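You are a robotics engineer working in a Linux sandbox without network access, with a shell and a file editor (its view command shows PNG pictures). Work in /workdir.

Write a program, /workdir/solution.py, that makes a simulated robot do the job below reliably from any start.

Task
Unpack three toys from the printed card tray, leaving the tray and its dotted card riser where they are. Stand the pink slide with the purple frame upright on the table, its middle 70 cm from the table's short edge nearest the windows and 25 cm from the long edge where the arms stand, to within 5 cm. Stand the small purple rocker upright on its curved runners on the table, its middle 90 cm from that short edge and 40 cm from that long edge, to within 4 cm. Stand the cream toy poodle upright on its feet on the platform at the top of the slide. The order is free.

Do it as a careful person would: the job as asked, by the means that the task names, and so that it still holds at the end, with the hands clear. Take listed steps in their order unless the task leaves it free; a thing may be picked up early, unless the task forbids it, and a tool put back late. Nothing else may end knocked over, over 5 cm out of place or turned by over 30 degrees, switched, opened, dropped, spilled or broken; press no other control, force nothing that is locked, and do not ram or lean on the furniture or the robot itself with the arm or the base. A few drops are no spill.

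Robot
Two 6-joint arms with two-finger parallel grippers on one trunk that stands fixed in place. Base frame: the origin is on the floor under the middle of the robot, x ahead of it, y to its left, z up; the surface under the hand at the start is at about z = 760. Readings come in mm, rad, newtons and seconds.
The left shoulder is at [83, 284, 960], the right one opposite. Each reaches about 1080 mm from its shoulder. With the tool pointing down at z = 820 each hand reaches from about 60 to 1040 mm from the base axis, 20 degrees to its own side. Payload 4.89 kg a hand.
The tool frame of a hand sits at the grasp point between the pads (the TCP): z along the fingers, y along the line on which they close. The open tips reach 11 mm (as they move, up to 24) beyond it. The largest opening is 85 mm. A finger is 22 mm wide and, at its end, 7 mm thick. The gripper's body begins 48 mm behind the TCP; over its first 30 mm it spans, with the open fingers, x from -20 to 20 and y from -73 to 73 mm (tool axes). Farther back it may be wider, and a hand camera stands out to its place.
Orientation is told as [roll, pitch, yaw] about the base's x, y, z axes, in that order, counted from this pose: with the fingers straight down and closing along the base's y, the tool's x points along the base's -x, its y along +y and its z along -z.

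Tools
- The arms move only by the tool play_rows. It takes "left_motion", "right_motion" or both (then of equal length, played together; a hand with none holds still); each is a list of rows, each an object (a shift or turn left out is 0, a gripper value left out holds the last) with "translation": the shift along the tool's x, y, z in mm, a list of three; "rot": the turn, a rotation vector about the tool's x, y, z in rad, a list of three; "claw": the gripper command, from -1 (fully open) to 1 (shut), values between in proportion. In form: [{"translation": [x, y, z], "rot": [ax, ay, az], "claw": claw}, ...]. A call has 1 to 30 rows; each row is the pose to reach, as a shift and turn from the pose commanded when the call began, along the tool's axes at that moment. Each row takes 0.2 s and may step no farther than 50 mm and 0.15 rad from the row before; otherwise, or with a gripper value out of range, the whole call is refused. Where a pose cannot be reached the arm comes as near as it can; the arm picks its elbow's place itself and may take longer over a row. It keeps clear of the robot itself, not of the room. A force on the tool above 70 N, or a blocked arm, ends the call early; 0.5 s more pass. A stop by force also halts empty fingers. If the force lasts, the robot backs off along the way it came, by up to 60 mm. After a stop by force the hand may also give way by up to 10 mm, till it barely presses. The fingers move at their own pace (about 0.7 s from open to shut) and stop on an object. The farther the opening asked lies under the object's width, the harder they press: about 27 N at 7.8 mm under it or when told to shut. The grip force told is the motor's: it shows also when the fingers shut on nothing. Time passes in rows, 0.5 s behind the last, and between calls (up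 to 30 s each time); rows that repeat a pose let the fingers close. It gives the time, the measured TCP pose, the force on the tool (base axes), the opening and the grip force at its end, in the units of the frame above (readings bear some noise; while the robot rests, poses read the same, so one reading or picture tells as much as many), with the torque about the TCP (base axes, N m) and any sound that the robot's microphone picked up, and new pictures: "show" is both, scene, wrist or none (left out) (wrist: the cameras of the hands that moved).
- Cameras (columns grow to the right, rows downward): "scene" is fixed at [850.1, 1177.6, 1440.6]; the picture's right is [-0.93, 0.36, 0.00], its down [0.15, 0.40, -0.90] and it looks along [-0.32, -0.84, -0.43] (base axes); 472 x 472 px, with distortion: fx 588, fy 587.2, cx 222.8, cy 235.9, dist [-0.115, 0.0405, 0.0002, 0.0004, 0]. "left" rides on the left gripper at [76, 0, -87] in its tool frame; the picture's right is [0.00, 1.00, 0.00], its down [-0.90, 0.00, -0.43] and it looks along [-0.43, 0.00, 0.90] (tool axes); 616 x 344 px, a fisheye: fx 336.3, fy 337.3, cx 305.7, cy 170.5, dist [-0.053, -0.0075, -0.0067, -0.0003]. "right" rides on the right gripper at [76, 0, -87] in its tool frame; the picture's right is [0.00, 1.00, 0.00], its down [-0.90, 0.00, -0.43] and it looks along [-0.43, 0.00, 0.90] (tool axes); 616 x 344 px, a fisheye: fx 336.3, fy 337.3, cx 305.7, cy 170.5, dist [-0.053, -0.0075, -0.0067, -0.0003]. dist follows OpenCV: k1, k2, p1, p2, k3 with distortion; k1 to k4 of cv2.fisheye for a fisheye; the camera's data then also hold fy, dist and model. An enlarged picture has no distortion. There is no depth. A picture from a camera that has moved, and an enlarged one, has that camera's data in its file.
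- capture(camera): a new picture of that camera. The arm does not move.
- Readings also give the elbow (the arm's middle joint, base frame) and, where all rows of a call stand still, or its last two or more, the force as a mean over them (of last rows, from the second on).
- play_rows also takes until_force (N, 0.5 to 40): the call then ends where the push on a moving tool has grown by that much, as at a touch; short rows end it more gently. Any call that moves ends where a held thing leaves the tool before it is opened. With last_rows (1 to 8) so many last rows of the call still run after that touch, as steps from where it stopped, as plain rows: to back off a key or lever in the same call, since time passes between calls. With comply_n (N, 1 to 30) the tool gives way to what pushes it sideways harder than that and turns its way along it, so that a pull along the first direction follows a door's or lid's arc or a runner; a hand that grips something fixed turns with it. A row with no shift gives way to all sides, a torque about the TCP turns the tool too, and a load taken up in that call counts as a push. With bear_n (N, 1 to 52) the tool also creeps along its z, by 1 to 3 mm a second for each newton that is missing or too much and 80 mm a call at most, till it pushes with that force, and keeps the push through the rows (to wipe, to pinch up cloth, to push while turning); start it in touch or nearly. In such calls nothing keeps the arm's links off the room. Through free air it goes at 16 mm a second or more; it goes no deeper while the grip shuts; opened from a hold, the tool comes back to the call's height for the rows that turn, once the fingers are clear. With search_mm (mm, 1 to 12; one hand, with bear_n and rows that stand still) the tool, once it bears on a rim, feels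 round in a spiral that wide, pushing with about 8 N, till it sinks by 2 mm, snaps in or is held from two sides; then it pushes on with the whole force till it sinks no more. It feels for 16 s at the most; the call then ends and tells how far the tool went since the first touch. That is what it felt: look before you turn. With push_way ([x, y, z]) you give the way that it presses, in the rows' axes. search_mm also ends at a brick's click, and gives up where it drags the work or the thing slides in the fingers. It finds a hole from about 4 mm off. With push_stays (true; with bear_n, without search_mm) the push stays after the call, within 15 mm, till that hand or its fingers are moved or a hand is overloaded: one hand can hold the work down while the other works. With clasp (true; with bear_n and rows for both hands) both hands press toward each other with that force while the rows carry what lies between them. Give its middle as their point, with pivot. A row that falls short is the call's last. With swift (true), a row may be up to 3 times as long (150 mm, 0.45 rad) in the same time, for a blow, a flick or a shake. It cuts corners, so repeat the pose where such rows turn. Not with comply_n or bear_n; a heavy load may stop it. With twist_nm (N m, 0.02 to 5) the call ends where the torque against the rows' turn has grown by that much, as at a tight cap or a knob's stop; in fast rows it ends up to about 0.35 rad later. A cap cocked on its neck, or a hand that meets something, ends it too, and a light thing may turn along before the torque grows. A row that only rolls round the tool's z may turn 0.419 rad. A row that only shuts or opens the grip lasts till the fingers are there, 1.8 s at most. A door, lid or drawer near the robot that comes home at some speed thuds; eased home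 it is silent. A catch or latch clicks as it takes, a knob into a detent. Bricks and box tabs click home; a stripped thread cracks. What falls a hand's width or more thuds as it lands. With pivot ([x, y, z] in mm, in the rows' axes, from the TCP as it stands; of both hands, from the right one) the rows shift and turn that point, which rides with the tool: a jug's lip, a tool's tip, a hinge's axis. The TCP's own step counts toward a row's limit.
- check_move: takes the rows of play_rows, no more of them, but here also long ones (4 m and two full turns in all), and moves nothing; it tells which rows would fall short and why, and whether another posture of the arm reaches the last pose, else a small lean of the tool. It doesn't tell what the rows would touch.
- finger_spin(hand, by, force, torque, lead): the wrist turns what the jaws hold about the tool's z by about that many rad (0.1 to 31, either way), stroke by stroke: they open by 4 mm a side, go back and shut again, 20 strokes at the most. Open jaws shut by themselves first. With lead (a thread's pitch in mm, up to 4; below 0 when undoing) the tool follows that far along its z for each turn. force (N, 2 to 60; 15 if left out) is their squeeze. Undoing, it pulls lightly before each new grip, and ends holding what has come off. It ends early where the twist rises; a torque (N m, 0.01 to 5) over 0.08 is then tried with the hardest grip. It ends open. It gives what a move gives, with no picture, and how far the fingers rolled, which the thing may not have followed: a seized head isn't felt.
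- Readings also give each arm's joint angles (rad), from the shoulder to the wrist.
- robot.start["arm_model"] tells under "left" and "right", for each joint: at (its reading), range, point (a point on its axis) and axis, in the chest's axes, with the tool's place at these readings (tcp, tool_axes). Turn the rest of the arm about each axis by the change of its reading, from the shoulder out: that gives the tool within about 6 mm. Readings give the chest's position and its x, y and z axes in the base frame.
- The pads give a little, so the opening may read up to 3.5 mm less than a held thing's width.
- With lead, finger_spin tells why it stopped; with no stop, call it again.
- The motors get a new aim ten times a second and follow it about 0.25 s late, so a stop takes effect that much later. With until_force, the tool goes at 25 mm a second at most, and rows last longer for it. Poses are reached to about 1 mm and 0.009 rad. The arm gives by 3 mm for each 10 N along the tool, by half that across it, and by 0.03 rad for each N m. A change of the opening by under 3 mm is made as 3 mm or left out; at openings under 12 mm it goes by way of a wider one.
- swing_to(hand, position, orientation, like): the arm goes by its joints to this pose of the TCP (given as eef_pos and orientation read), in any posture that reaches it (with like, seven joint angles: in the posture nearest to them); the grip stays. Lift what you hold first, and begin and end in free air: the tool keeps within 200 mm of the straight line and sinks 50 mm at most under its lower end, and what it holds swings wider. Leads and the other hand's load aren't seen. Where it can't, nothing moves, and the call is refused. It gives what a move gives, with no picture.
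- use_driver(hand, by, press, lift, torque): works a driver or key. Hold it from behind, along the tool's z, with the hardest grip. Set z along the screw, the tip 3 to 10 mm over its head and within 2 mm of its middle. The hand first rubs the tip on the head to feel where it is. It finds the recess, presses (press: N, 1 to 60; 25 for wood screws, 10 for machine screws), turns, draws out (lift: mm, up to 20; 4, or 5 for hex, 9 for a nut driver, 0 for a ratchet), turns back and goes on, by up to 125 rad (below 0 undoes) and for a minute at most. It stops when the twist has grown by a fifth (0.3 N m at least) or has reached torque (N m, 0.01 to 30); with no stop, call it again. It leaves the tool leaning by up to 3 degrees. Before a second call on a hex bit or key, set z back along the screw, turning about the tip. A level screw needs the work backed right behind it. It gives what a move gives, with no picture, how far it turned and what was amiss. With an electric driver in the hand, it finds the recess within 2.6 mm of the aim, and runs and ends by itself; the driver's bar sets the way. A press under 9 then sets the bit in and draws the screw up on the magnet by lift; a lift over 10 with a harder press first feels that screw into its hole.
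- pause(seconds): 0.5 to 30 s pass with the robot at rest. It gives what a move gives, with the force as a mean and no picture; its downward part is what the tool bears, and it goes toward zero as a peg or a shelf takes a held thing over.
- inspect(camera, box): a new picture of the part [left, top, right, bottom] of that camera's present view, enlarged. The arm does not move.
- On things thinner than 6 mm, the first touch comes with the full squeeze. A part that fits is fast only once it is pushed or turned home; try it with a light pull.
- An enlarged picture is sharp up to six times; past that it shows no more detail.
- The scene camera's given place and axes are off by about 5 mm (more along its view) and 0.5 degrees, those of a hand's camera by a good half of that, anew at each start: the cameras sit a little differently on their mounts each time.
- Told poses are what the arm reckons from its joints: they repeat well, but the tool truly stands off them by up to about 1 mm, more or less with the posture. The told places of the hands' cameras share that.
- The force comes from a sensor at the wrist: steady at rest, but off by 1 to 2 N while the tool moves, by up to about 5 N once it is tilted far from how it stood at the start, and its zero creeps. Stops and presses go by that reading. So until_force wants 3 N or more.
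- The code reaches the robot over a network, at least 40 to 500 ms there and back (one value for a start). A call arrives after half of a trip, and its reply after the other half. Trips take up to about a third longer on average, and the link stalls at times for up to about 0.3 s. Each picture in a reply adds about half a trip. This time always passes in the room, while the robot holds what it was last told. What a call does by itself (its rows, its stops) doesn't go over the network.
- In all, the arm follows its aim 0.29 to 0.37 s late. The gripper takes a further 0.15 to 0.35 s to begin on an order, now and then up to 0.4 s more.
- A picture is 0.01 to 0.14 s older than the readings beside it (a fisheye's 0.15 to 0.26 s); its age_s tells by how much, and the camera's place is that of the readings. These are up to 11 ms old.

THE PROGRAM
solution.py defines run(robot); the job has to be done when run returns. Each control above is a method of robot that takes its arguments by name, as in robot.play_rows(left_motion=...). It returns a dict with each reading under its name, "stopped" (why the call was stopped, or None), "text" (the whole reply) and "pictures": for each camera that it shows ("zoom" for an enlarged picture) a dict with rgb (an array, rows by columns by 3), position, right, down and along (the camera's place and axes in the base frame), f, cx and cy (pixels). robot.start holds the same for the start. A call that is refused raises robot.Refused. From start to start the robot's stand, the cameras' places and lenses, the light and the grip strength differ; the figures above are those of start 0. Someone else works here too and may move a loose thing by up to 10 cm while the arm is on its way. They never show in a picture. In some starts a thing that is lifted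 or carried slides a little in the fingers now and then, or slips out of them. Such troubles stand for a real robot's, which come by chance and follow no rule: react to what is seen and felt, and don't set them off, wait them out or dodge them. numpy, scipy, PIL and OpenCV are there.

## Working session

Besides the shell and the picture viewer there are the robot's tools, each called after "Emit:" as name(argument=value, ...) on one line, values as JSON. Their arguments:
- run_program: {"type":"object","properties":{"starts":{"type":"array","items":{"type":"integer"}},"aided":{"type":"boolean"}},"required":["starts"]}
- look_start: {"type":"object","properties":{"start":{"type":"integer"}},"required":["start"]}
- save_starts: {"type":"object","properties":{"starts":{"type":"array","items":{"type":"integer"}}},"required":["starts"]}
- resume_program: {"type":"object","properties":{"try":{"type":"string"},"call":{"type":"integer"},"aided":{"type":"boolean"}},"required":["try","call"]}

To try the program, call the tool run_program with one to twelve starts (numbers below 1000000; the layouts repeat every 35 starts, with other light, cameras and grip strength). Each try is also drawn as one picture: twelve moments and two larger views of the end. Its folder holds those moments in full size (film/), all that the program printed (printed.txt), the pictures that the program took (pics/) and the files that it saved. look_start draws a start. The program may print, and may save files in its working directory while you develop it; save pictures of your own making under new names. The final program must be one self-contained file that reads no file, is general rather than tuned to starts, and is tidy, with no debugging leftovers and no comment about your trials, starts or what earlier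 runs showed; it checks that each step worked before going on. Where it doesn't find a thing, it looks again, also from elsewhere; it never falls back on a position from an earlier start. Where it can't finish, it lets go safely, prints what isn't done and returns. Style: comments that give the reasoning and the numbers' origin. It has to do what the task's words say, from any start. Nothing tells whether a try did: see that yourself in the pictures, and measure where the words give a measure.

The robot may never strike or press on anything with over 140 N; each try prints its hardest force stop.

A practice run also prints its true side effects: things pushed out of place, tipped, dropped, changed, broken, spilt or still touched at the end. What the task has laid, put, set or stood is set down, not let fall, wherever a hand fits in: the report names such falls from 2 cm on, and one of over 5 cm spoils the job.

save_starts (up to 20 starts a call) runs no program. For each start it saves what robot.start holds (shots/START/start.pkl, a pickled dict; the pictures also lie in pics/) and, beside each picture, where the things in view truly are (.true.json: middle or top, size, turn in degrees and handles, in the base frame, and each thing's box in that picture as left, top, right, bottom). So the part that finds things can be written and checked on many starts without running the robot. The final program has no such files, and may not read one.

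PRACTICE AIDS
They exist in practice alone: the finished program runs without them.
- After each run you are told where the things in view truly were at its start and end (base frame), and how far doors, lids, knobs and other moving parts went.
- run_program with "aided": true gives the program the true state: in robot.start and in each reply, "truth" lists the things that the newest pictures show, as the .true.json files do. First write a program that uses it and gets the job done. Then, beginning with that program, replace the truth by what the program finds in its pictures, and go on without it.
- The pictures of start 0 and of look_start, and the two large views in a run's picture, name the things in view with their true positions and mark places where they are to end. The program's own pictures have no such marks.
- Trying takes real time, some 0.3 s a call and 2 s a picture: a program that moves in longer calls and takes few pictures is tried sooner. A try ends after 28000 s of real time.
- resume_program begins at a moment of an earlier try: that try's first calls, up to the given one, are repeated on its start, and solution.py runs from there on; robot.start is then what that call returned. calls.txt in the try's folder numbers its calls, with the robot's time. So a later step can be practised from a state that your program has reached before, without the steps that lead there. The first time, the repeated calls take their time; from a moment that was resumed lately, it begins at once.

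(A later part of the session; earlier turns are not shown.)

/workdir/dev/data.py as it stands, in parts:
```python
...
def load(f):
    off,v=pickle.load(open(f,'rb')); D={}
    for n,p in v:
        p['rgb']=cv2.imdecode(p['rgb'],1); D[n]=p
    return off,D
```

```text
truly, at the start (base frame, mm): toy rocker middle [310.0, 120.0, 809.0], turned 72.0 degrees; marble table centre top [730.0, 110.0, 760.0], turned 90.0 degrees; toy slide middle [438.0, 148.0, 794.0], turned 72.0 degrees; marble table window end top [650.0, -430.0, 760.0], turned 90.0 degrees; toy poodle middle [328.0, 186.0, 811.0], turned -80.0 degrees; slide platform top [440.0, 211.0, 794.0], turned 72.0 degrees; tray side flap middle [500.0, 500.0, 792.0], turned to 41.0 degrees (shut 0.0, open 85.0); tray front tab middle [623.0, 452.0, 774.0], turned to 38.0 degrees (shut 0.0, open 85.0); cut plastic tie middle [493.0, 440.0, 765.0], turned 90.0 degrees; cut plastic tie middle [473.0, 409.0, 765.0], turned 90.0 degrees; cut plastic tie middle [479.0, 374.0, 765.0], turned 90.0 degrees; cut plastic tie middle [468.0, 347.0, 765.0], turned 90.0 degrees; tray corner tab middle [364.0, 524.0, 817.0], turned to 30.0 degrees (shut 0.0, open 85.0); tray front flap middle [563.0, 219.0, 771.0], turned to 14.0 degrees (shut 0.0, open 85.0); cut plastic tie middle [399.0, 420.0, 765.0], turned 90.0 degrees; big doll head middle [796.0, 372.0, 775.0], turned to -0.0 degrees (shut 0.0, open 50.0)
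truly, at the end (base frame, mm): toy rocker middle [698.0, 2.0, 783.0], turned 45.0 degrees; marble table centre top [730.0, 110.0, 760.0], turned 90.0 degrees; toy slide middle [546.0, -199.0, 829.0], turned 45.0 degrees; marble table window end top [650.0, -430.0, 760.0], turned 90.0 degrees; toy poodle middle [588.0, -156.0, 865.0], turned -135.0 degrees; slide platform top [589.0, -156.0, 847.0], turned 45.0 degrees; blue dress doll head middle [673.0, -400.0, 774.0], turned to 0.9 degrees (shut 0.0, open 50.0); blue dress doll left arm middle [709.0, -384.0, 769.0], turned to -18.9 degrees (shut 0.0, open 170.0); blue dress doll left hair lock middle [693.0, -386.0, 762.0], turned to 0.0 degrees (shut 0.0, open 80.0); blue dress doll left hair lock end middle [713.0, -380.0, 763.0], turned to -0.0 degrees (shut 0.0, open 130.0); blue dress doll left leg middle [747.0, -392.0, 784.0], turned to 37.0 degrees (shut 0.0, open 90.0); blue dress doll middle [710.0, -400.0, 773.0], turned 90.0 degrees; blue dress doll right leg middle [746.0, -408.0, 785.0], turned to 39.0 degrees (shut 0.0, open 90.0); blue dress doll right arm middle [709.0, -416.0, 769.0], turned to -18.7 degrees (shut 0.0, open 170.0); blue dress doll right hair lock middle [693.0, -420.0, 762.0], turned to -0.0 degrees (shut 0.0, open 80.0); blue dress doll right hair lock end middle [715.0, -434.0, 763.0], turned to 0.0 degrees (shut 0.0, open 130.0)
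truly, parts that move: tray side flap turns from 0 (shut) to 85 (open) degrees: 41 at the start, 41 to 41.1 on the way, 41.1 at the end; tray front tab turns from 0 (shut) to 85 (open) degrees: 38 at the start, 38 to 38 on the way, 38 at the end; tray corner tab turns from 0 (shut) to 85 (open) degrees: 30 at the start, 30 to 30 on the way, 30 at the end; tray front flap turns from 0 (shut) to 85 (open) degrees: 14 at the start, 14 to 14 on the way, 14 at the end; big doll head turns from 0 (shut) to 50 (open) degrees: -0 at the start, -0 to -0 on the way, -0 at the end; blue dress doll head turns from 0 (shut) to 50 (open) degrees: 0.9 at the start, 0.9 to 0.9 on the way, 0.9 at the end; blue dress doll left hair lock turns from 0 (shut) to 80 (open) degrees: 0 at the start, 0 to 0 on the way, 0 at the end; blue dress doll left arm turns from 0 (shut) to 170 (open) degrees: -18.9 at the start, -18.9 to -18.9 on the way, -18.9 at the end
All three toys stand where they should.

start 710: the program ran to its end; ended at 700 s after 350 calls; force stops 0; side effects: none; picture: runs/041_start710/film.png
truly, at the start (base frame, mm): toy rocker middle [260.0, 120.0, 809.0], turned 72.0 degrees; marble table centre top [680.0, 110.0, 760.0], turned 90.0 degrees; toy slide middle [388.0, 148.0, 794.0], turned 72.0 degrees; marble table window end top [600.0, -430.0, 760.0], turned 90.0 degrees; toy poodle middle [278.0, 186.0, 811.0], turned -80.0 degrees; slide platform top [390.0, 211.0, 794.0], turned 72.0 degrees; tray side flap middle [450.0, 500.0, 792.0], turned to 41.0 degrees (shut 0.0, open 85.0); tray front tab middle [573.0, 452.0, 774.0], turned to 38.0 degrees (shut 0.0, open 85.0); cut plastic tie middle [511.0, 371.0, 765.0], turned 90.0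 degrees; cut plastic tie middle [443.0, 440.0, 765.0], turned 90.0 degrees; cut plastic tie middle [423.0, 409.0, 765.0], turned 90.0 degrees; cut plastic tie middle [429.0, 374.0, 765.0], turned 90.0 degrees; cut plastic tie middle [418.0, 347.0, 765.0], turned 90.0 degrees; tray corner tab middle [314.0, 524.0, 817.0], turned to 30.0 degrees (shut 0.0, open 85.0); blue dress doll head middle [623.0, -400.0, 774.0], turned to 0.9 degrees (shut 0.0, open 50.0); blue dress doll left arm middle [659.0, -384.0, 769.0], turned to -18.9 degrees (shut 0.0, open 170.0)
truly, at the end (base frame, mm): toy rocker middle [650.0, 2.0, 783.0], turned 56.0 degrees; marble table centre top [680.0, 110.0, 760.0], turned 90.0 degrees; toy slide middle [496.0, -200.0, 829.0], turned 60.0 degrees; marble table window end top [600.0, -430.0, 760.0], turned 90.0 degrees; toy poodle middle [525.0, -146.0, 865.0], turned -137.0 degrees; slide platform top [527.0, -147.0, 847.0], turned 60.0 degrees; blue dress doll head middle [623.0, -400.0, 774.0], turned to 0.9 degrees (shut 0.0, open 50.0); blue dress doll left arm middle [659.0, -384.0, 769.0], turned to -18.9 degrees (shut 0.0, open 170.0); blue dress doll left hair lock middle [643.0, -386.0, 762.0], turned to 0.0 degrees (shut 0.0, open 80.0); blue dress doll left hair lock end middle [663.0, -380.0, 763.0], turned to -0.0 degrees (shut 0.0, open 130.0); blue dress doll middle [660.0, -400.0, 773.0], turned 90.0 degrees; blue dress doll left leg middle [697.0, -392.0, 784.0], turned to 37.0 degrees (shut 0.0, open 90.0); blue dress doll right leg middle [696.0, -408.0, 785.0], turned to 39.0 degrees (shut 0.0, open 90.0); blue dress doll right arm middle [659.0, -416.0, 769.0], turned to -18.7 degrees (shut 0.0, open 170.0); blue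 dress doll right hair lock middle [643.0, -420.0, 762.0], turned to -0.0 degrees (shut 0.0, open 80.0); blue dress doll right hair lock end middle [665.0, -434.0, 763.0], turned to 0.0 degrees (shut 0.0, open 130.0)
truly, parts that move: tray side flap turns from 0 (shut) to 85 (open) degrees: 41 at the start, 41 to 41.1 on the way, 41.1 at the end; tray front tab turns from 0 (shut) to 85 (open) degrees: 38 at the start, 38 to 38 on the way, 38 at the end; tray corner tab turns from 0 (shut) to 85 (open) degrees: 30 at the start, 30 to 30 on the way, 30 at the end; blue dress doll head turns from 0 (shut) to 50 (open) degrees: 0.9 at the start, 0.9 to 0.9 on the way, 0.9 at the end; blue dress doll left arm turns from 0 (shut) to 170 (open) degrees: -18.9 at the start, -18.9 to -18.9 on the way, -18.9 at the end; blue dress doll left hair lock turns from 0 (shut) to 80 (open) degrees: 0 at the start, 0 to 0 on the way, 0 at the end; blue dress doll left hair lock end turns from 0 (shut) to 130 (open) degrees: -0 at the start, -0 to -0 on the way, -0 at the end; blue dress doll left leg turns from 0 (shut) to 90 (open) degrees: 37 at the start, 37 to 37 on the way, 37 at the end
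All three toys stand where they should.

start 711: the program ran to its end; ended at 482 s after 286 calls; force stops 0; side effects: none; picture: runs/041_start711/film.png
truly, at the start (base frame, mm): toy rocker middle [260.0, 70.0, 809.0], turned 72.0 degrees; marble table centre top [680.0, 60.0, 760.0], turned 90.0 degrees; toy slide middle [388.0, 98.0, 794.0], turned 72.0 degrees; marble table window end top [600.0, -480.0, 760.0], turned 90.0 degrees; toy poodle middle [278.0, 136.0, 811.0], turned -80.0 degrees; slide platform top [390.0, 161.0, 794.0], turned 72.0 degrees; tray front tab middle [573.0, 402.0, 774.0], turned to 38.0 degrees (shut 0.0, open 85.0); big doll head middle [746.0, 322.0, 775.0], turned to -0.0 degrees (shut 0.0, open 50.0); red dress doll head middle [873.0, 220.0, 870.0], turned to 0.3 degrees (shut 0.0, open 50.0); tray front flap middle [513.0, 169.0, 771.0], turned to 14.0 degrees (shut 0.0, open 85.0); red dress doll right arm middle [895.0, 207.0, 876.0], turned to 45.5 degrees (shut 0.0, open 170.0); tray side flap middle [450.0, 450.0, 792.0], turned to 41.0 degrees (shut 0.0, open 85.0); red dress doll middle [889.0, 208.0, 858.0], turned 84.0 degrees; cut plastic tie middle [429.0, 324.0, 765.0], turned 90.0 degrees; red dress doll left arm middle [896.0, 224.0, 849.0], turned to 44.2 degrees (shut 0.0, open 170.0); cut plastic tie middle [443.0, 390.0, 765.0], turned 90.0 degrees
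truly, at the end (base frame, mm): toy rocker middle [653.0, -47.0, 783.0], turned 60.0 degrees; marble table centre top [680.0, 60.0, 760.0], turned 90.0 degrees; toy slide middle [498.0, -249.0, 829.0], turned -48.0 degrees; marble table window end top [600.0, -480.0, 760.0], turned 90.0 degrees; toy poodle middle [538.0, -294.0, 865.0], turned -49.0 degrees; slide platform top [539.0, -294.0, 847.0], turned -48.0 degrees; blue dress doll head middle [623.0, -450.0, 774.0], turned to 0.9 degrees (shut 0.0, open 50.0); blue dress doll left arm middle [659.0, -434.0, 769.0], turned to -18.9 degrees (shut 0.0, open 170.0); blue dress doll left hair lock middle [643.0, -436.0, 762.0], turned to 0.0 degrees (shut 0.0, open 80.0); blue dress doll middle [660.0, -450.0, 773.0], turned 90.0 degrees; blue dress doll left leg middle [697.0, -442.0, 784.0], turned to 37.0 degrees (shut 0.0, open 90.0); blue dress doll left hair lock end middle [663.0, -430.0, 763.0], turned to -0.0 degrees (shut 0.0, open 130.0); blue dress doll right leg middle [696.0, -458.0, 785.0], turned to 39.0 degrees (shut 0.0, open 90.0); blue dress doll right arm middle [659.0, -466.0, 769.0], turned to -18.7 degrees (shut 0.0, open 170.0); blue dress doll right hair lock middle [643.0, -470.0, 762.0], turned to -0.0 degrees (shut 0.0, open 80.0); blue dress doll right hair lock end middle [665.0, -484.0, 763.0], turned to 0.0 degrees (shut 0.0, open 130.0)
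truly, parts that move: tray front tab turns from 0 (shut) to 85 (open) degrees: 38 at the start, 38 to 38 on the way, 38 at the end; big doll head turns from 0 (shut) to 50 (open) degrees: -0 at the start, -0 to -0 on the way, -0 at the end; red dress doll head turns from 0 (shut) to 50 (open) degrees: 0.3 at the start, 0.3 to 0.3 on the way, 0.3 at the end; tray front flap turns from 0 (shut) to 85 (open) degrees: 14 at the start, 14 to 14 on the way, 14 at the end; red dress doll right arm turns from 0 (shut) to 170 (open) degrees: 45.5 at the start, 45.5 to 45.5 on the way, 45.5 at the end; tray side flap turns from 0 (shut) to 85 (open) degrees: 41 at the start, 41 to 41.1 on the way, 41.1 at the end; red dress doll left arm turns from 0 (shut) to 170 (open) degrees: 44.2 at the start, 44.2 to 44.2 on the way, 44.2 at the end; blue dress doll head turns from 0 (shut) to 50 (open) degrees: 0.9 at the start, 0.9 to 0.9 on the way, 0.9 at the end
All three toys stand where they should.
```

```bash
cd /workdir; ls runs/041_start701 runs/041_start701/film | tr '\n' ' '; ls runs/041_start701/pics | wc -l; python3 - <<'EOF'
import json, glob, os
calls = [l.split() for l in open('runs/041_start701/calls.txt')]
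print(calls[:2], [c for c in calls if len(c) > 4][:5])
fs = sorted(glob.glob('runs/041_start701/pics/*.json'))
print(open(fs[20]).read()[:500])
pc = [c for c in calls if c[3] in ('capture', 'inspect')]
print(len(fs), len(pc))
for f, c in zip(fs[-len(pc):], pc):
    d = json.load(open(f)); print(c[0], c[1], os.path.basename(f)[:8], [round(x) for x in d['position']], end=' | ')
EOF
```

```text
runs/041_start701: calls.txt film film.png pics printed.txt solution.py  runs/041_start701/film: 00_0s.png 01_24s.png 02_58s.png 03_89s.png 04_117s.png 05_151s.png 06_211s.png 07_265s.png 08_329s.png 09_411s.png 10_572s.png 11_645s.png 152
[['1', '4.4', 's', 'play_rows'], ['2', '4.6', 's', 'check_move']] []
{"position": [577.4, -52.3, 966.3], "right": [0.3466, 0.9042, -0.2495], "down": [0.9371, -0.3452, 0.0506], "along": [-0.0404, -0.2513, -0.9671], "f": 336.3, "cx": 305.7, "cy": 170.5, "fy": 337.3, "dist": [-0.053, -0.0075, -0.0067, -0.0003], "model": "fisheye", "age_s": 0.232}
76 73
5 9.2 006_righ [400, -481, 1280] | 9 13.5 011_righ [620, -620, 1231] | 13 19.4 016_righ [520, -151, 1252] | 17 24.0 020_righ [420, 50, 1251] | 21 27.9 025_righ [379, 129, 1280] | 25 35.2 030_zoom [366, 268, 1123] | 29 41.7 036_zoom [206, 201, 1124] | 33 46.8 041_zoom [198, 29, 1124] | 37 51.9 046_zoom [351, -50, 1124] | 43 74.2 055_zoom [390, 237, 1092] | 48 83.4 061_zoom [248, 96, 1092] | 52 89.4 066_zoom [389, -43, 1092] | 56 97.2 071_zoom [292, 194, 899] | 60 104.3 076_righ [316, 187, 911] | 62 107.5 078_righ [436, 145, 924] | 64 111.0 081_righ [544, 96, 916] | 66 113.6 083_righ [553, 30, 945] | 68 116.2 085_righ [577, -52, 966] | 71 119.1 089_righ [587, -126, 982] | 73 121.7 091_righ [588, -229, 974] | 83 144.3 104_zoom [500, -113, 1128] | 87 150.2 108_zoom [359, -252, 1127] | 91 156.2 113_zoom [501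, -394, 1127] | 96 168.6 120_zoom [263, 209, 1109] | 101 178.0 126_zoom [121, 70, 1109] | 105 183.9 130_zoom [262, -71, 1108] | 109 190.0 135_zoom [247, -7, 959] | 113 196.7 139_zoom [246, -6, 932] | 121 217.2 149_zoom [406, 225, 1082] | 126 226.7 155_zoom [265, 85, 1081] | 130 232.6 159_zoom [406, -55, 1081] | 134 238.6 164_zoom [379, 16, 929] | 138 244.9 168_zoom [378, 17, 898] | 146 263.7 177_zoom [424, 222, 1081] | 151 273.1 183_zoom [284, 82, 1081] | 155 279.1 187_zoom [424, -58, 1081] | 159 285.8 192_zoom [378, 100, 948] | 163 292.8 196_zoom [407, 89, 927] | 165 296.2 199_zoom [545, 42, 929] | 167 298.8 201_zoom [620, 11, 926] | 169 301.4 203_zoom [682, -37, 902] | 171 304.1 205_zoom [725, -92, 863] | 173 306.8 207_zoom [744, -144, 822] | 182 328.9 218_zoom [652, 88, 1080] | 187 338.4 223_zoom [512, -53, 1081] | 191 344.3 227_zoom [652, -194, 1080] | 196 355.9 233_zoom [280, 275, 1110] | 201 365.1 238_zoom [139, 136, 1111] | 205 371.4 243_zoom [279, -5, 1110] | 209 378.5 247_righ [431, 25, 1250] | 213 382.3 251_righ [391, 102, 1280] | 217 391.3 256_zoom [412, 137, 943] | 223 403.7 262_zoom [346, 255, 1075] | 228 412.9 268_zoom [206, 116, 1075] | 232 419.2 272_zoom [346, -26, 1075] | 252 429.4 292_zoom [359, 190, 942] | 270 470.2 312_zoom [690, -63, 1078] | 275 479.8 317_zoom [551, -205, 1078] | 279 485.8 322_zoom [691, -344, 1078] | 285 491.0 328_zoom [660, -274, 930] | 293 507.7 336_righ [599, -250, 1023] | 304 542.3 349_zoom [534, -68, 1165] | 309 551.8 354_zoom [394, -209, 1166] | 313 557.7 358_zoom [535, -349, 1165] | 319 574.7 365_zoom [501, -120, 1128] | 323 580.6 369_zoom [361, -260, 1128] | 327 586.6 373_zoom [502, -399, 1129] | 332 597.8 378_zoom [650, 85, 1081] | 337 607.1 384_zoom [510, -55, 1082] | 341 613.1 388_zoom [650, -195, 1081] | 347 629.5 394_zoom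 [535, -68, 1166] | 352 639.0 400_zoom [395, -209, 1166] | 356 645.0 404_zoom [535, -348, 1166] | 
```

View /workdir/runs/041_start701/film.png

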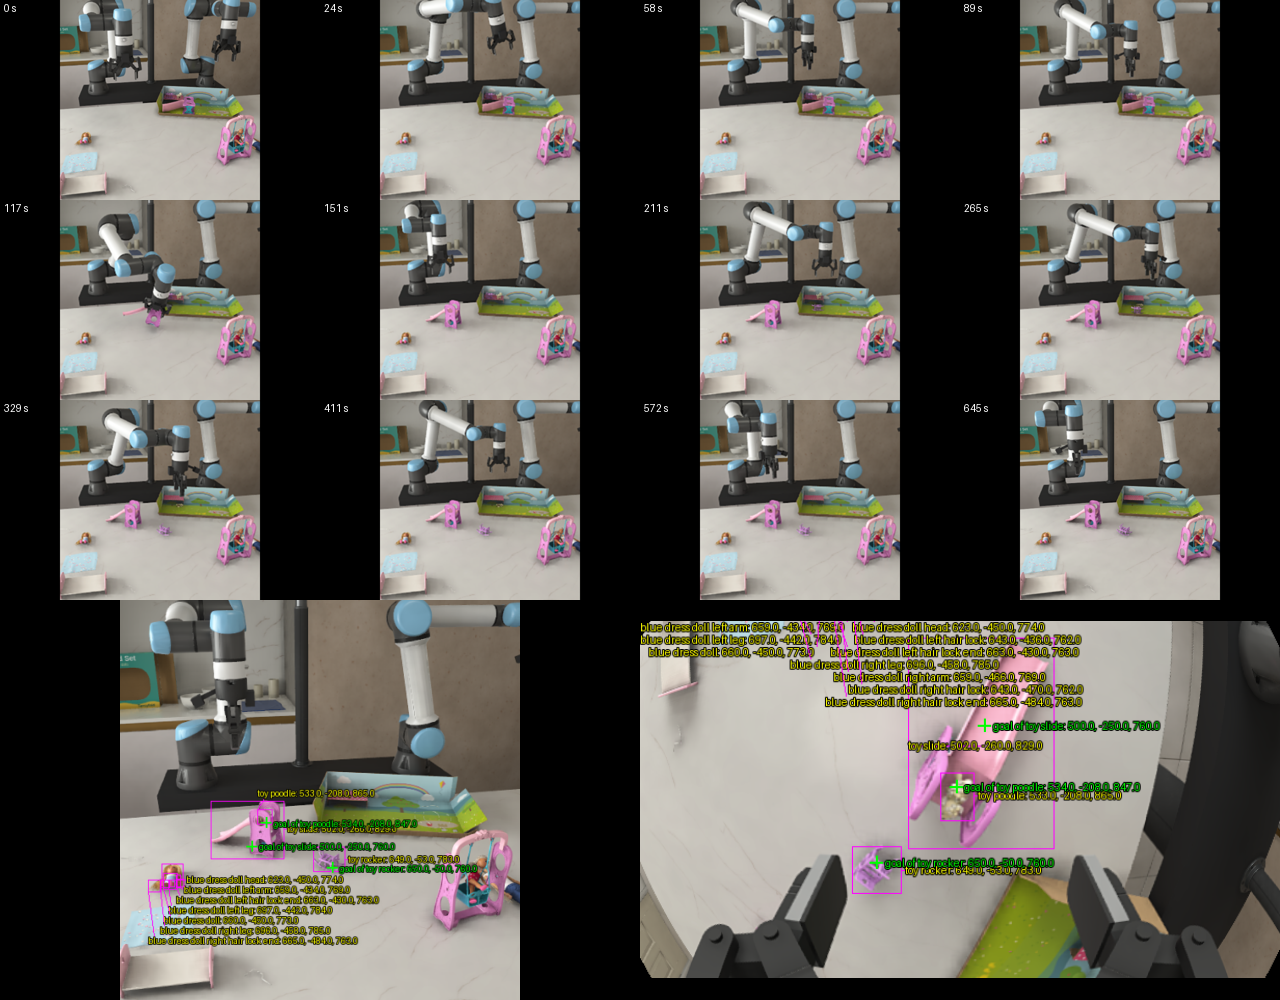

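```bash
cd /workdir; cmp solution.py /tmp/solution_clean_041.py && echo same; ls runs/041_start701; cat runs/041_start701/printed.txt; cat dev/shim.py; cat dev/ex8.py; cat build.sh
```

```text
same
calls.txt
film
film.png
pics
printed.txt
solution.py
All three toys stand where they should.

_spy = Spy.__init__
def spy(s, robot):
    _spy(s, robot); s.start = dict(robot.start); s.start['pictures'] = {**robot.capture(camera='right')['pictures'], **robot.capture(camera='left')['pictures']}
Spy.__init__ = spy

_spy = Spy.__init__
def spy(s, robot):
    _spy(s, robot); s.start = dict(robot.start); s.start['pictures'] = robot.capture(camera='right')['pictures']
Spy.__init__ = spy
def work(job):
    arm, robot = job.arm, job.robot
    log(arm.pose[0], arm.pose[1], arm.reading['right_joint angles'], arm.reading['right_elbow'], arm_at(joints_for(arm.pose))[1])
    def ask(name, poses):
        t = robot.check_move(right_motion=arm.rows(poses))['text']
        log(name, t[:700].replace('\n', ' '))
    P = arm.pose
    ask('back', [backed(P, b) for b in range(5, 60, 5)])
    ask('up', [shifted(P, UP * b) for b in range(10, 250, 10)])
    ask('fwd', [backed(P, -b) for b in range(5, 60, 5)])
    ax = unit(cross(P[1][:, 2], -UP))
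    ask('tilt', [(P[0], turn(ax * a) @ P[1]) for a in np.arange(0.05, 1, 0.05)])
    ask('tiltup', [(P[0] + UP * a * 160, turn(ax * a) @ P[1]) for a in np.arange(0.05, 1, 0.05)])
    for d in (X, -X, Y, -Y):
        ask('side %s' % d, [shifted(P, (d + UP) * b) for b in range(10, 150, 10)])
Job.work = work
Job.leave = lambda j: None
#!/bin/bash
# build.sh [dev [extra files]]
cd /workdir; cat $(ls src/p*.py | LC_ALL=C sort) > solution.py
if [ "$1" = dev ]; then shift; cat dev/hooks.py "$@" >> solution.py; fi
python3 -c "import solution" && wc -l solution.py
```

```bash
cd /workdir; sed -n 95,300p runs/041_start701/calls.txt | cut -c1-150
```

```text
95 168.5 s play_rows
96 168.6 s inspect
97 168.9 s check_move
98 170.2 s play_rows
99 176.2 s play_rows
100 177.8 s play_rows
101 178.0 s inspect
102 178.3 s check_move
103 179.5 s play_rows
104 183.8 s play_rows
105 183.9 s inspect
106 186.4 s check_move
107 186.6 s check_move
108 189.8 s play_rows
109 190.0 s inspect
110 193.4 s play_rows
111 195.0 s play_rows
112 196.5 s play_rows
113 196.7 s inspect
114 200.1 s play_rows
115 201.1 s play_rows
116 203.4 s play_rows
117 203.7 s check_move
118 204.9 s play_rows
119 211.0 s play_rows
120 217.1 s play_rows
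121 217.2 s inspect
122 217.5 s check_move
123 218.8 s play_rows
124 224.8 s play_rows
125 226.5 s play_rows
126 226.7 s inspect
127 227.0 s check_move
128 228.2 s play_rows
129 232.5 s play_rows
130 232.6 s inspect
131 234.8 s check_move
132 234.9 s check_move
133 238.3 s play_rows
134 238.6 s inspect
135 241.8 s play_rows
136 243.5 s play_rows
137 244.8 s play_rows
138 244.9 s inspect
139 246.7 s play_rows
140 247.7 s play_rows
141 250.0 s play_rows
142 250.2 s check_move
143 251.5 s play_rows
144 257.5 s play_rows
145 263.6 s play_rows
146 263.7 s inspect
147 264.0 s check_move
148 265.3 s play_rows
149 271.3 s play_rows
150 273.0 s play_rows
151 273.1 s inspect
152 273.4 s check_move
153 274.7 s play_rows
154 278.9 s play_rows
155 279.1 s inspect
156 280.6 s check_move
157 280.7 s check_move
158 285.7 s play_rows
159 285.8 s inspect
160 289.0 s play_rows
161 291.3 s play_rows
162 292.6 s play_rows
163 292.8 s inspect
164 296.1 s play_rows
165 296.2 s inspect
166 298.7 s play_rows
167 298.8 s inspect
168 301.3 s play_rows
169 301.4 s inspect
170 303.9 s play_rows
171 304.1 s inspect
172 306.6 s play_rows
173 306.8 s inspect
174 310.6 s play_rows
175 312.1 s play_rows
176 314.2 s play_rows
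177 316.2 s play_rows
178 316.5 s check_move
179 317.7 s play_rows
180 323.8 s play_rows
181 328.8 s play_rows
182 328.9 s inspect
183 329.2 s check_move
184 330.5 s play_rows
185 336.6 s play_rows
186 338.2 s play_rows
187 338.4 s inspect
188 338.7 s check_move
189 339.9 s play_rows
190 344.2 s play_rows
191 344.3 s inspect
192 345.6 s check_move
193 346.8 s play_rows
194 352.9 s play_rows
195 355.7 s play_rows
196 355.9 s inspect
197 356.2 s check_move
198 357.4 s play_rows
199 363.5 s play_rows
200 364.9 s play_rows
201 365.1 s inspect
202 365.4 s check_move
203 366.8 s play_rows
204 371.3 s play_rows
205 371.4 s inspect
206 372.5 s check_move
207 373.8 s play_rows
208 378.4 s play_rows
209 378.5 s capture
210 378.9 s check_move
211 380.1 s play_rows
212 382.1 s play_rows
213 382.3 s capture
214 385.6 s check_move
215 385.8 s check_move
216 391.2 s play_rows
217 391.3 s inspect
218 394.1 s play_rows
219 394.4 s check_move
220 395.7 s play_rows
221 401.7 s play_rows
222 403.6 s play_rows
223 403.7 s inspect
224 404.0 s check_move
225 405.2 s play_rows
226 411.3 s play_rows
227 412.8 s play_rows
228 412.9 s inspect
229 413.2 s check_move
230 414.5 s play_rows
231 418.9 s play_rows
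232 419.2 s inspect
233 422.0 s check_move
234 422.1 s check_move
235 422.3 s check_move
236 422.5 s check_move
237 422.7 s check_move
238 422.9 s check_move
239 423.0 s check_move
240 423.2 s check_move
241 423.4 s check_move
242 423.6 s check_move
243 423.7 s check_move
244 423.9 s check_move
245 424.1 s check_move
246 424.2 s check_move
247 424.4 s check_move
248 424.6 s check_move
249 424.8 s check_move
250 425.0 s check_move
251 429.2 s play_rows
252 429.4 s inspect
253 432.8 s play_rows
254 434.4 s play_rows
255 435.8 s play_rows
256 439.1 s play_rows
257 441.3 s play_rows
258 443.7 s play_rows
259 446.0 s play_rows
260 448.6 s play_rows
261 450.1 s play_rows
262 454.3 s play_rows
263 455.9 s play_rows
264 457.9 s play_rows
265 460.2 s play_rows
266 460.5 s check_move
267 461.7 s play_rows
268 467.8 s play_rows
269 470.1 s play_rows
270 470.2 s inspect
271 470.5 s check_move
272 471.8 s play_rows
273 477.8 s play_rows
274 479.6 s play_rows
275 479.8 s inspect
276 480.1 s check_move
277 481.4 s play_rows
278 485.6 s play_rows
279 485.8 s inspect
280 487.2 s check_move
281 487.3 s check_move
282 487.5 s check_move
283 487.6 s check_move
284 490.9 s play_rows
285 491.0 s inspect
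286 494.2 s play_rows
287 496.6 s play_rows
288 498.2 s play_rows
289 500.8 s play_rows
290 503.0 s play_rows
291 505.3 s play_rows
292 507.5 s play_rows
293 507.7 s capture
294 514.0 s play_rows
295 517.7 s play_rows
296 519.4 s play_rows
297 521.4 s play_rows
298 522.9 s play_rows
299 523.2 s check_move
300 524.4 s play_rows
```

```bash
cd /workdir; cat > solution.py <<'E'
def run(robot):
    s = robot.start
    print({k: v for k, v in s.items() if k not in ('pictures', 'arm_model', 'truth')})
    robot.capture(camera='right')
    robot.capture(camera='scene')
    robot.inspect(camera='scene', box=[200, 120, 400, 320])
E
ls runs/041_start701/pics | tr '\n' ' '
```

```text
000_left.json 000_left.png 000_right.json 000_right.png 000_scene.json 000_scene.png 006_right.json 006_right.png 011_right.json 011_right.png 016_right.json 016_right.png 020_right.json 020_right.png 025_right.json 025_right.png 030_zoom.json 030_zoom.png 036_zoom.json 036_zoom.png 041_zoom.json 041_zoom.png 046_zoom.json 046_zoom.png 055_zoom.json 055_zoom.png 061_zoom.json 061_zoom.png 066_zoom.json 066_zoom.png 071_zoom.json 071_zoom.png 076_right.json 076_right.png 078_right.json 078_right.png 081_right.json 081_right.png 083_right.json 083_right.png 085_right.json 085_right.png 089_right.json 089_right.png 091_right.json 091_right.png 104_zoom.json 104_zoom.png 108_zoom.json 108_zoom.png 113_zoom.json 113_zoom.png 120_zoom.json 120_zoom.png 126_zoom.json 126_zoom.png 130_zoom.json 130_zoom.png 135_zoom.json 135_zoom.png 139_zoom.json 139_zoom.png 149_zoom.json 149_zoom.png 155_zoom.json 155_zoom.png 159_zoom.json 159_zoom.png 164_zoom.json 164_zoom.png 168_zoom.json 168_zoom.png 177_zoom.json 177_zoom.png 183_zoom.json 183_zoom.png 187_zoom.json 187_zoom.png 192_zoom.json 192_zoom.png 196_zoom.json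 196_zoom.png 199_zoom.json 199_zoom.png 201_zoom.json 201_zoom.png 203_zoom.json 203_zoom.png 205_zoom.json 205_zoom.png 207_zoom.json 207_zoom.png 218_zoom.json 218_zoom.png 223_zoom.json 223_zoom.png 227_zoom.json 227_zoom.png 233_zoom.json 233_zoom.png 238_zoom.json 238_zoom.png 243_zoom.json 243_zoom.png 247_right.json 247_right.png 251_right.json 251_right.png 256_zoom.json 256_zoom.png 262_zoom.json 262_zoom.png 268_zoom.json 268_zoom.png 272_zoom.json 272_zoom.png 292_zoom.json 292_zoom.png 312_zoom.json 312_zoom.png 317_zoom.json 317_zoom.png 322_zoom.json 322_zoom.png 328_zoom.json 328_zoom.png 336_right.json 336_right.png 349_zoom.json 349_zoom.png 354_zoom.json 354_zoom.png 358_zoom.json 358_zoom.png 365_zoom.json 365_zoom.png 369_zoom.json 369_zoom.png 373_zoom.json 373_zoom.png 378_zoom.json 378_zoom.png 384_zoom.json 384_zoom.png 388_zoom.json 388_zoom.png 394_zoom.json 394_zoom.png 400_zoom.json 400_zoom.png 404_zoom.json 404_zoom.png 
```

Emit:
resume_program(try="041_start701", call=218)

```text
start 701: the program ran to its end; ended at 395 s after 3 calls; force stops 1, the hardest at 70 N; side effects: puppy tipped; picture: runs/042_start701/film.png
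truly, at the start (base frame, mm): toy rocker middle [260.0, 70.0, 809.0], turned 72.0 degrees; marble table centre top [680.0, 60.0, 760.0], turned 90.0 degrees; toy slide middle [388.0, 98.0, 794.0], turned 72.0 degrees; marble table window end top [600.0, -480.0, 760.0], turned 90.0 degrees; toy poodle middle [278.0, 136.0, 811.0], turned -80.0 degrees; slide platform top [390.0, 161.0, 794.0], turned 72.0 degrees; blue dress doll left leg middle [697.0, -442.0, 784.0], turned to 37.0 degrees (shut 0.0, open 90.0); blue dress doll left arm middle [659.0, -434.0, 769.0], turned to -18.9 degrees (shut 0.0, open 170.0); blue dress doll head middle [623.0, -450.0, 774.0], turned to 0.9 degrees (shut 0.0, open 50.0); blue dress doll left hair lock end middle [663.0, -430.0, 763.0], turned to -0.0 degrees (shut 0.0, open 130.0); blue dress doll left hair lock middle [643.0, -436.0, 762.0], turned to 0.0 degrees (shut 0.0, open 80.0); blue dress doll middle [660.0, -450.0, 773.0], turned 90.0 degrees; blue dress doll right leg middle [696.0, -458.0, 785.0], turned to 39.0 degrees (shut 0.0, open 90.0); blue dress doll right arm middle [659.0, -466.0, 769.0], turned to -18.7 degrees (shut 0.0, open 170.0); cut plastic tie middle [511.0, 321.0, 765.0], turned 90.0 degrees; tray front flap middle [513.0, 169.0, 771.0], turned to 14.0 degrees (shut 0.0, open 85.0)
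truly, at the end (base frame, mm): toy rocker middle [649.0, -53.0, 783.0], turned 46.0 degrees; marble table centre top [680.0, 60.0, 760.0], turned 90.0 degrees; toy slide middle [502.0, -260.0, 829.0], turned 59.0 degrees; marble table window end top [600.0, -480.0, 760.0], turned 90.0 degrees; toy poodle middle [352.0, 119.0, 773.0], turned -149.0 degrees; slide platform top [534.0, -208.0, 847.0], turned 59.0 degrees; dotted card riser middle [261.0, 101.0, 777.0], turned 75.0 degrees; printed card tray middle [377.0, 203.0, 808.0], turned 72.0 degrees; tray front flap middle [513.0, 169.0, 771.0], turned to 14.0 degrees (shut 0.0, open 85.0); cut plastic tie middle [418.0, 297.0, 765.0], turned 90.0 degrees; cut plastic tie middle [429.0, 325.0, 765.0], turned 90.0 degrees; cut plastic tie middle [511.0, 321.0, 765.0], turned 90.0 degrees; cut plastic tie middle [423.0, 359.0, 765.0], turned 90.0 degrees; cut plastic tie middle [349.0, 370.0, 765.0], turned 90.0 degrees; cut plastic tie middle [443.0, 390.0, 765.0], turned 90.0 degrees; wicker basket middle [420.0, 940.0, 810.0], turned 90.0 degrees
truly, parts that move: blue dress doll left leg turns from 0 (shut) to 90 (open) degrees: 37 at the start, 37 to 37 on the way, 37 at the end; blue dress doll left arm turns from 0 (shut) to 170 (open) degrees: -18.9 at the start, -18.9 to -18.9 on the way, -18.9 at the end; blue dress doll head turns from 0 (shut) to 50 (open) degrees: 0.9 at the start, 0.9 to 0.9 on the way, 0.9 at the end; blue dress doll left hair lock end turns from 0 (shut) to 130 (open) degrees: -0 at the start, -0 to -0 on the way, -0 at the end; blue dress doll left hair lock turns from 0 (shut) to 80 (open) degrees: 0 at the start, 0 to 0 on the way, 0 at the end; blue dress doll right leg turns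 from 0 (shut) to 90 (open) degrees: 39 at the start, 39 to 39 on the way, 39 at the end; blue dress doll right arm turns from 0 (shut) to 170 (open) degrees: -18.7 at the start, -18.7 to -18.7 on the way, -18.7 at the end; tray front flap turns from 0 (shut) to 85 (open) degrees: 14 at the start, 14 to 14 on the way, 14 at the end
{'stopped': None, 'text': "clock: 394.1\nleft_eef_pos: [249.9, 800.1, 1149.8]\nleft_orientation: [-0.003, -0.002, 1.22]\nleft_wrist_force: [-0.6, -0.8, 0.5]\nleft_torque: [0.12, -0.07, -0.04]\nleft_width: 85.1\nleft_grip_force: 0.0\nleft_joint angles: [-1.431, -0.211, 0.0, 1.74, 1.531, 1.567, -0.211]\nleft_elbow: [54.0, 330.9, 1375.1]\nright_eef_pos: [362.1, 65.9, 1007.3]\nright_orientation: [-0.005, 0.785, 0.332]\nright_wrist_force: [-0.6, 0.1, 0.5]\nright_torque: [0.07, -0.07, -0.01]\nright_width: 46.5\nright_grip_force: 0.0\nright_joint angles: [0.675, 0.606, 0.0, 1.126, 0.974, 1.335, 0.246]\nright_elbow: [243.8, -264.1, 1310.0]\nright joints allow a turn about the tool's z of: [2.793, -3.316]\nchest position: [-0.1, 0.0, 960.0]\nchest axes: [[1.0, -0.0001, 0.0], [0.0001, 1.0, 0.0], [0.0, 0.0, 1.0]]\nstops so far: 1, the hardest at 70 N", 'clock': 394.1, 'left_eef_pos': [249.9, 800.1, 1149.8], 'left_orientation': [-0.003, -0.002, 1.22], 'left_wrist_force': [-0.6, -0.8, 0.5], 'left_torque': [0.12, -0.07, -0.04], 'left_width': 85.1, 'left_grip_force': 0.0, 'left_joint angles': [-1.431, -0.211, 0.0, 1.74, 1.531, 1.567, -0.211], 'left_elbow': [54.0, 330.9, 1375.1], 'right_eef_pos': [362.1, 65.9, 1007.3], 'right_orientation': [-0.005, 0.785, 0.332], 'right_wrist_force': [-0.6, 0.1, 0.5], 'right_torque': [0.07, -0.07, -0.01], 'right_width': 46.5, 'right_grip_force': 0.0, 'right_joint angles': [0.675, 0.606, 0.0, 1.126, 0.974, 1.335, 0.246], 'right_elbow':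 [243.8, -264.1, 1310.0], "right joints allow a turn about the tool's z of": [2.793, -3.316], 'chest position': [-0.1, 0.0, 960.0], 'chest axes': [[1.0, -0.0001, 0.0], [0.0001, 1.0, 0.0], [0.0, 0.0, 1.0]], 'stops so far': '1, the hardest at 70 N'}
```

```bash
cd /workdir; cat > solution.py <<'E'
def run(robot):
    s = robot.start
    print({k: s.get(k) for k in ('clock', 'stopped', 'stops so far', 'right_eef_pos', 'right_orientation', 'right_wrist_force', 'right_width', 'right_grip_force')})
    print(s['text'][-400:])
E
sed -n 55,96p runs/041_start701/calls.txt | tr '\n' ';'
```

```text
55 97.0 s play_rows;56 97.2 s inspect;57 100.3 s play_rows;58 102.5 s play_rows;59 104.1 s play_rows;60 104.3 s capture;61 107.4 s play_rows;62 107.5 s capture;63 110.8 s play_rows;64 111.0 s capture;65 113.5 s play_rows;66 113.6 s capture;67 116.1 s play_rows;68 116.2 s capture;69 116.7 s check_move;70 118.9 s play_rows;71 119.1 s capture;72 121.6 s play_rows;73 121.7 s capture;74 128.1 s play_rows;75 129.6 s play_rows;76 131.1 s play_rows;77 133.1 s play_rows;78 135.1 s play_rows;79 135.4 s check_move;80 136.7 s play_rows;81 142.7 s play_rows;82 144.1 s play_rows;83 144.3 s inspect;84 144.6 s check_move;85 145.8 s play_rows;86 150.1 s play_rows;87 150.2 s inspect;88 150.5 s check_move;89 151.8 s play_rows;90 156.1 s play_rows;91 156.2 s inspect;92 157.7 s check_move;93 159.0 s play_rows;94 165.0 s play_rows;95 168.5 s play_rows;96 168.6 s inspect;
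```

Emit:
resume_program(try="041_start701", call=116)

```text
start 701: the program ran to its end; ended at 203 s after 0 calls; force stops 0; side effects: none; picture: runs/043_start701/film.png
truly, at the start (base frame, mm): toy rocker middle [260.0, 70.0, 809.0], turned 72.0 degrees; marble table centre top [680.0, 60.0, 760.0], turned 90.0 degrees; toy slide middle [388.0, 98.0, 794.0], turned 72.0 degrees; marble table window end top [600.0, -480.0, 760.0], turned 90.0 degrees; toy poodle middle [278.0, 136.0, 811.0], turned -80.0 degrees; slide platform top [390.0, 161.0, 794.0], turned 72.0 degrees; blue dress doll left leg middle [697.0, -442.0, 784.0], turned to 37.0 degrees (shut 0.0, open 90.0); blue dress doll left arm middle [659.0, -434.0, 769.0], turned to -18.9 degrees (shut 0.0, open 170.0); blue dress doll head middle [623.0, -450.0, 774.0], turned to 0.9 degrees (shut 0.0, open 50.0); blue dress doll left hair lock end middle [663.0, -430.0, 763.0], turned to -0.0 degrees (shut 0.0, open 130.0); blue dress doll left hair lock middle [643.0, -436.0, 762.0], turned to 0.0 degrees (shut 0.0, open 80.0); blue dress doll middle [660.0, -450.0, 773.0], turned 90.0 degrees; blue dress doll right leg middle [696.0, -458.0, 785.0], turned to 39.0 degrees (shut 0.0, open 90.0); blue dress doll right arm middle [659.0, -466.0, 769.0], turned to -18.7 degrees (shut 0.0, open 170.0); cut plastic tie middle [511.0, 321.0, 765.0], turned 90.0 degrees; tray front flap middle [513.0, 169.0, 771.0], turned to 14.0 degrees (shut 0.0, open 85.0)
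truly, at the end (base frame, mm): toy rocker middle [392.0, 93.0, 780.0], turned 72.0 degrees; marble table centre top [680.0, 60.0, 760.0], turned 90.0 degrees; toy slide middle [502.0, -260.0, 829.0], turned 59.0 degrees; marble table window end top [600.0, -480.0, 760.0], turned 90.0 degrees; toy poodle middle [278.0, 137.0, 811.0], turned -80.0 degrees; slide platform top [534.0, -208.0, 847.0], turned 59.0 degrees; printed card tray middle [377.0, 203.0, 808.0], turned 72.0 degrees; dotted card riser middle [256.0, 103.0, 777.0], turned 72.0 degrees; tray front flap middle [513.0, 169.0, 771.0], turned to 14.0 degrees (shut 0.0, open 85.0); cut plastic tie middle [418.0, 297.0, 765.0], turned 90.0 degrees; cut plastic tie middle [429.0, 324.0, 765.0], turned 90.0 degrees; cut plastic tie middle [423.0, 359.0, 765.0], turned 90.0 degrees; cut plastic tie middle [349.0, 370.0, 765.0], turned 90.0 degrees; cut plastic tie middle [443.0, 390.0, 765.0], turned 90.0 degrees; wicker basket middle [420.0, 940.0, 810.0], turned 90.0 degrees; tray front tab middle [573.0, 402.0, 774.0], turned to 38.0 degrees (shut 0.0, open 85.0)
truly, parts that move: blue dress doll left leg turns from 0 (shut) to 90 (open) degrees: 37 at the start, 37 to 37 on the way, 37 at the end; blue dress doll left arm turns from 0 (shut) to 170 (open) degrees: -18.9 at the start, -18.9 to -18.9 on the way, -18.9 at the end; blue dress doll head turns from 0 (shut) to 50 (open) degrees: 0.9 at the start, 0.9 to 0.9 on the way, 0.9 at the end; blue dress doll left hair lock end turns from 0 (shut) to 130 (open) degrees: -0 at the start, -0 to -0 on the way, -0 at the end; blue dress doll left hair lock turns from 0 (shut) to 80 (open) degrees: 0 at the start, 0 to 0 on the way, 0 at the end; blue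 dress doll right leg turns from 0 (shut) to 90 (open) degrees: 39 at the start, 39 to 39 on the way, 39 at the end; blue dress doll right arm turns from 0 (shut) to 170 (open) degrees: -18.7 at the start, -18.7 to -18.7 on the way, -18.7 at the end; tray front flap turns from 0 (shut) to 85 (open) degrees: 14 at the start, 14 to 14 on the way, 14 at the end
{'clock': 203.4, 'stopped': None, 'stops so far': None, 'right_eef_pos': [412.5, 82.6, 1002.4], 'right_orientation': [-0.003, -0.005, 1.262], 'right_wrist_force': [0.6, 0.1, -0.1], 'right_width': 0.0, 'right_grip_force': 19.4}
[-0.003, -0.005, 1.262]
right_wrist_force: [0.6, 0.1, -0.1]
right_torque: [-0.02, 0.09, 0.0]
right_width: 0.0
right_grip_force: 19.4
right_joint angles: [0.74, 0.298, 0.0, 1.59, 1.895, 1.571, -0.522]
right_elbow: [147.8, -331.1, 1366.0]
right joints allow a turn about the tool's z of: [3.491, -2.443]
chest position: [-0.1, 0.0, 960.0]
chest axes: [[1.0, 0.0, 0.0], [0.0, 1.0, 0.0], [0.0, 0.0, 1.0]]
```

Emit:
resume_program(try="041_start701", call=162)

```text
start 701: the program ran to its end; ended at 293 s after 0 calls; force stops 0; side effects: rocker was dropped, not set down; picture: runs/044_start701/film.png
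truly, at the start (base frame, mm): toy rocker middle [260.0, 70.0, 809.0], turned 72.0 degrees; marble table centre top [680.0, 60.0, 760.0], turned 90.0 degrees; toy slide middle [388.0, 98.0, 794.0], turned 72.0 degrees; marble table window end top [600.0, -480.0, 760.0], turned 90.0 degrees; toy poodle middle [278.0, 136.0, 811.0], turned -80.0 degrees; slide platform top [390.0, 161.0, 794.0], turned 72.0 degrees; blue dress doll left leg middle [697.0, -442.0, 784.0], turned to 37.0 degrees (shut 0.0, open 90.0); blue dress doll left arm middle [659.0, -434.0, 769.0], turned to -18.9 degrees (shut 0.0, open 170.0); blue dress doll head middle [623.0, -450.0, 774.0], turned to 0.9 degrees (shut 0.0, open 50.0); blue dress doll left hair lock end middle [663.0, -430.0, 763.0], turned to -0.0 degrees (shut 0.0, open 130.0); blue dress doll left hair lock middle [643.0, -436.0, 762.0], turned to 0.0 degrees (shut 0.0, open 80.0); blue dress doll middle [660.0, -450.0, 773.0], turned 90.0 degrees; blue dress doll right leg middle [696.0, -458.0, 785.0], turned to 39.0 degrees (shut 0.0, open 90.0); blue dress doll right arm middle [659.0, -466.0, 769.0], turned to -18.7 degrees (shut 0.0, open 170.0); cut plastic tie middle [511.0, 321.0, 765.0], turned 90.0 degrees; tray front flap middle [513.0, 169.0, 771.0], turned to 14.0 degrees (shut 0.0, open 85.0)
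truly, at the end (base frame, mm): toy rocker middle [808.0, -217.0, 777.0], turned -18.0 degrees; marble table centre top [680.0, 60.0, 760.0], turned 90.0 degrees; toy slide middle [502.0, -260.0, 829.0], turned 59.0 degrees; marble table window end top [600.0, -480.0, 760.0], turned 90.0 degrees; slide platform top [534.0, -208.0, 847.0], turned 59.0 degrees; tray front flap middle [513.0, 169.0, 771.0], turned to 14.0 degrees (shut 0.0, open 85.0); printed card tray middle [377.0, 203.0, 808.0], turned 72.0 degrees; cut plastic tie middle [418.0, 297.0, 765.0], turned 90.0 degrees; dotted card riser middle [256.0, 103.0, 777.0], turned 72.0 degrees; cut plastic tie middle [511.0, 321.0, 765.0], turned 90.0 degrees; cut plastic tie middle [429.0, 324.0, 765.0], turned 90.0 degrees; cut plastic tie middle [423.0, 359.0, 765.0], turned 90.0 degrees; big doll head middle [746.0, 322.0, 775.0], turned to -0.0 degrees (shut 0.0, open 50.0); cut plastic tie middle [443.0, 390.0, 765.0], turned 90.0 degrees; tray front tab middle [573.0, 402.0, 774.0], turned to 38.0 degrees (shut 0.0, open 85.0); cut plastic tie middle [349.0, 370.0, 765.0], turned 90.0 degrees
truly, parts that move: blue dress doll left leg turns from 0 (shut) to 90 (open) degrees: 37 at the start, 37 to 37 on the way, 37 at the end; blue dress doll left arm turns from 0 (shut) to 170 (open) degrees: -18.9 at the start, -18.9 to -18.9 on the way, -18.9 at the end; blue dress doll head turns from 0 (shut) to 50 (open) degrees: 0.9 at the start, 0.9 to 0.9 on the way, 0.9 at the end; blue dress doll left hair lock end turns from 0 (shut) to 130 (open) degrees: -0 at the start, -0 to -0 on the way, -0 at the end; blue dress doll left hair lock turns from 0 (shut) to 80 (open) degrees: 0 at the start, 0 to 0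 on the way, 0 at the end; blue dress doll right leg turns from 0 (shut) to 90 (open) degrees: 39 at the start, 39 to 39 on the way, 39 at the end; blue dress doll right arm turns from 0 (shut) to 170 (open) degrees: -18.7 at the start, -18.7 to -18.7 on the way, -18.7 at the end; tray front flap turns from 0 (shut) to 85 (open) degrees: 14 at the start, 14 to 14 on the way, 14 at the end
{'clock': 293.4, 'stopped': None, 'stops so far': None, 'right_eef_pos': [524.4, 47.2, 800.7], 'right_orientation': [-0.003, 0.696, 2.702], 'right_wrist_force': [1.0, 0.8, -2.2], 'right_width': 0.0, 'right_grip_force': 18.3}
003, 0.696, 2.702]
right_wrist_force: [1.0, 0.8, -2.2]
right_torque: [-0.18, -0.06, -0.11]
right_width: 0.0
right_grip_force: 18.3
right_joint angles: [0.808, 0.726, 0.0, 1.789, 2.777, 2.224, -1.984]
right_elbow: [249.8, -211.1, 1278.0]
right joints allow a turn about the tool's z of: [5.061, -1.047]
chest position: [-0.1, 0.0, 960.0]
chest axes: [[1.0, 0.0, 0.0], [0.0, 1.0, 0.0], [0.0, 0.0, 1.0]]
```

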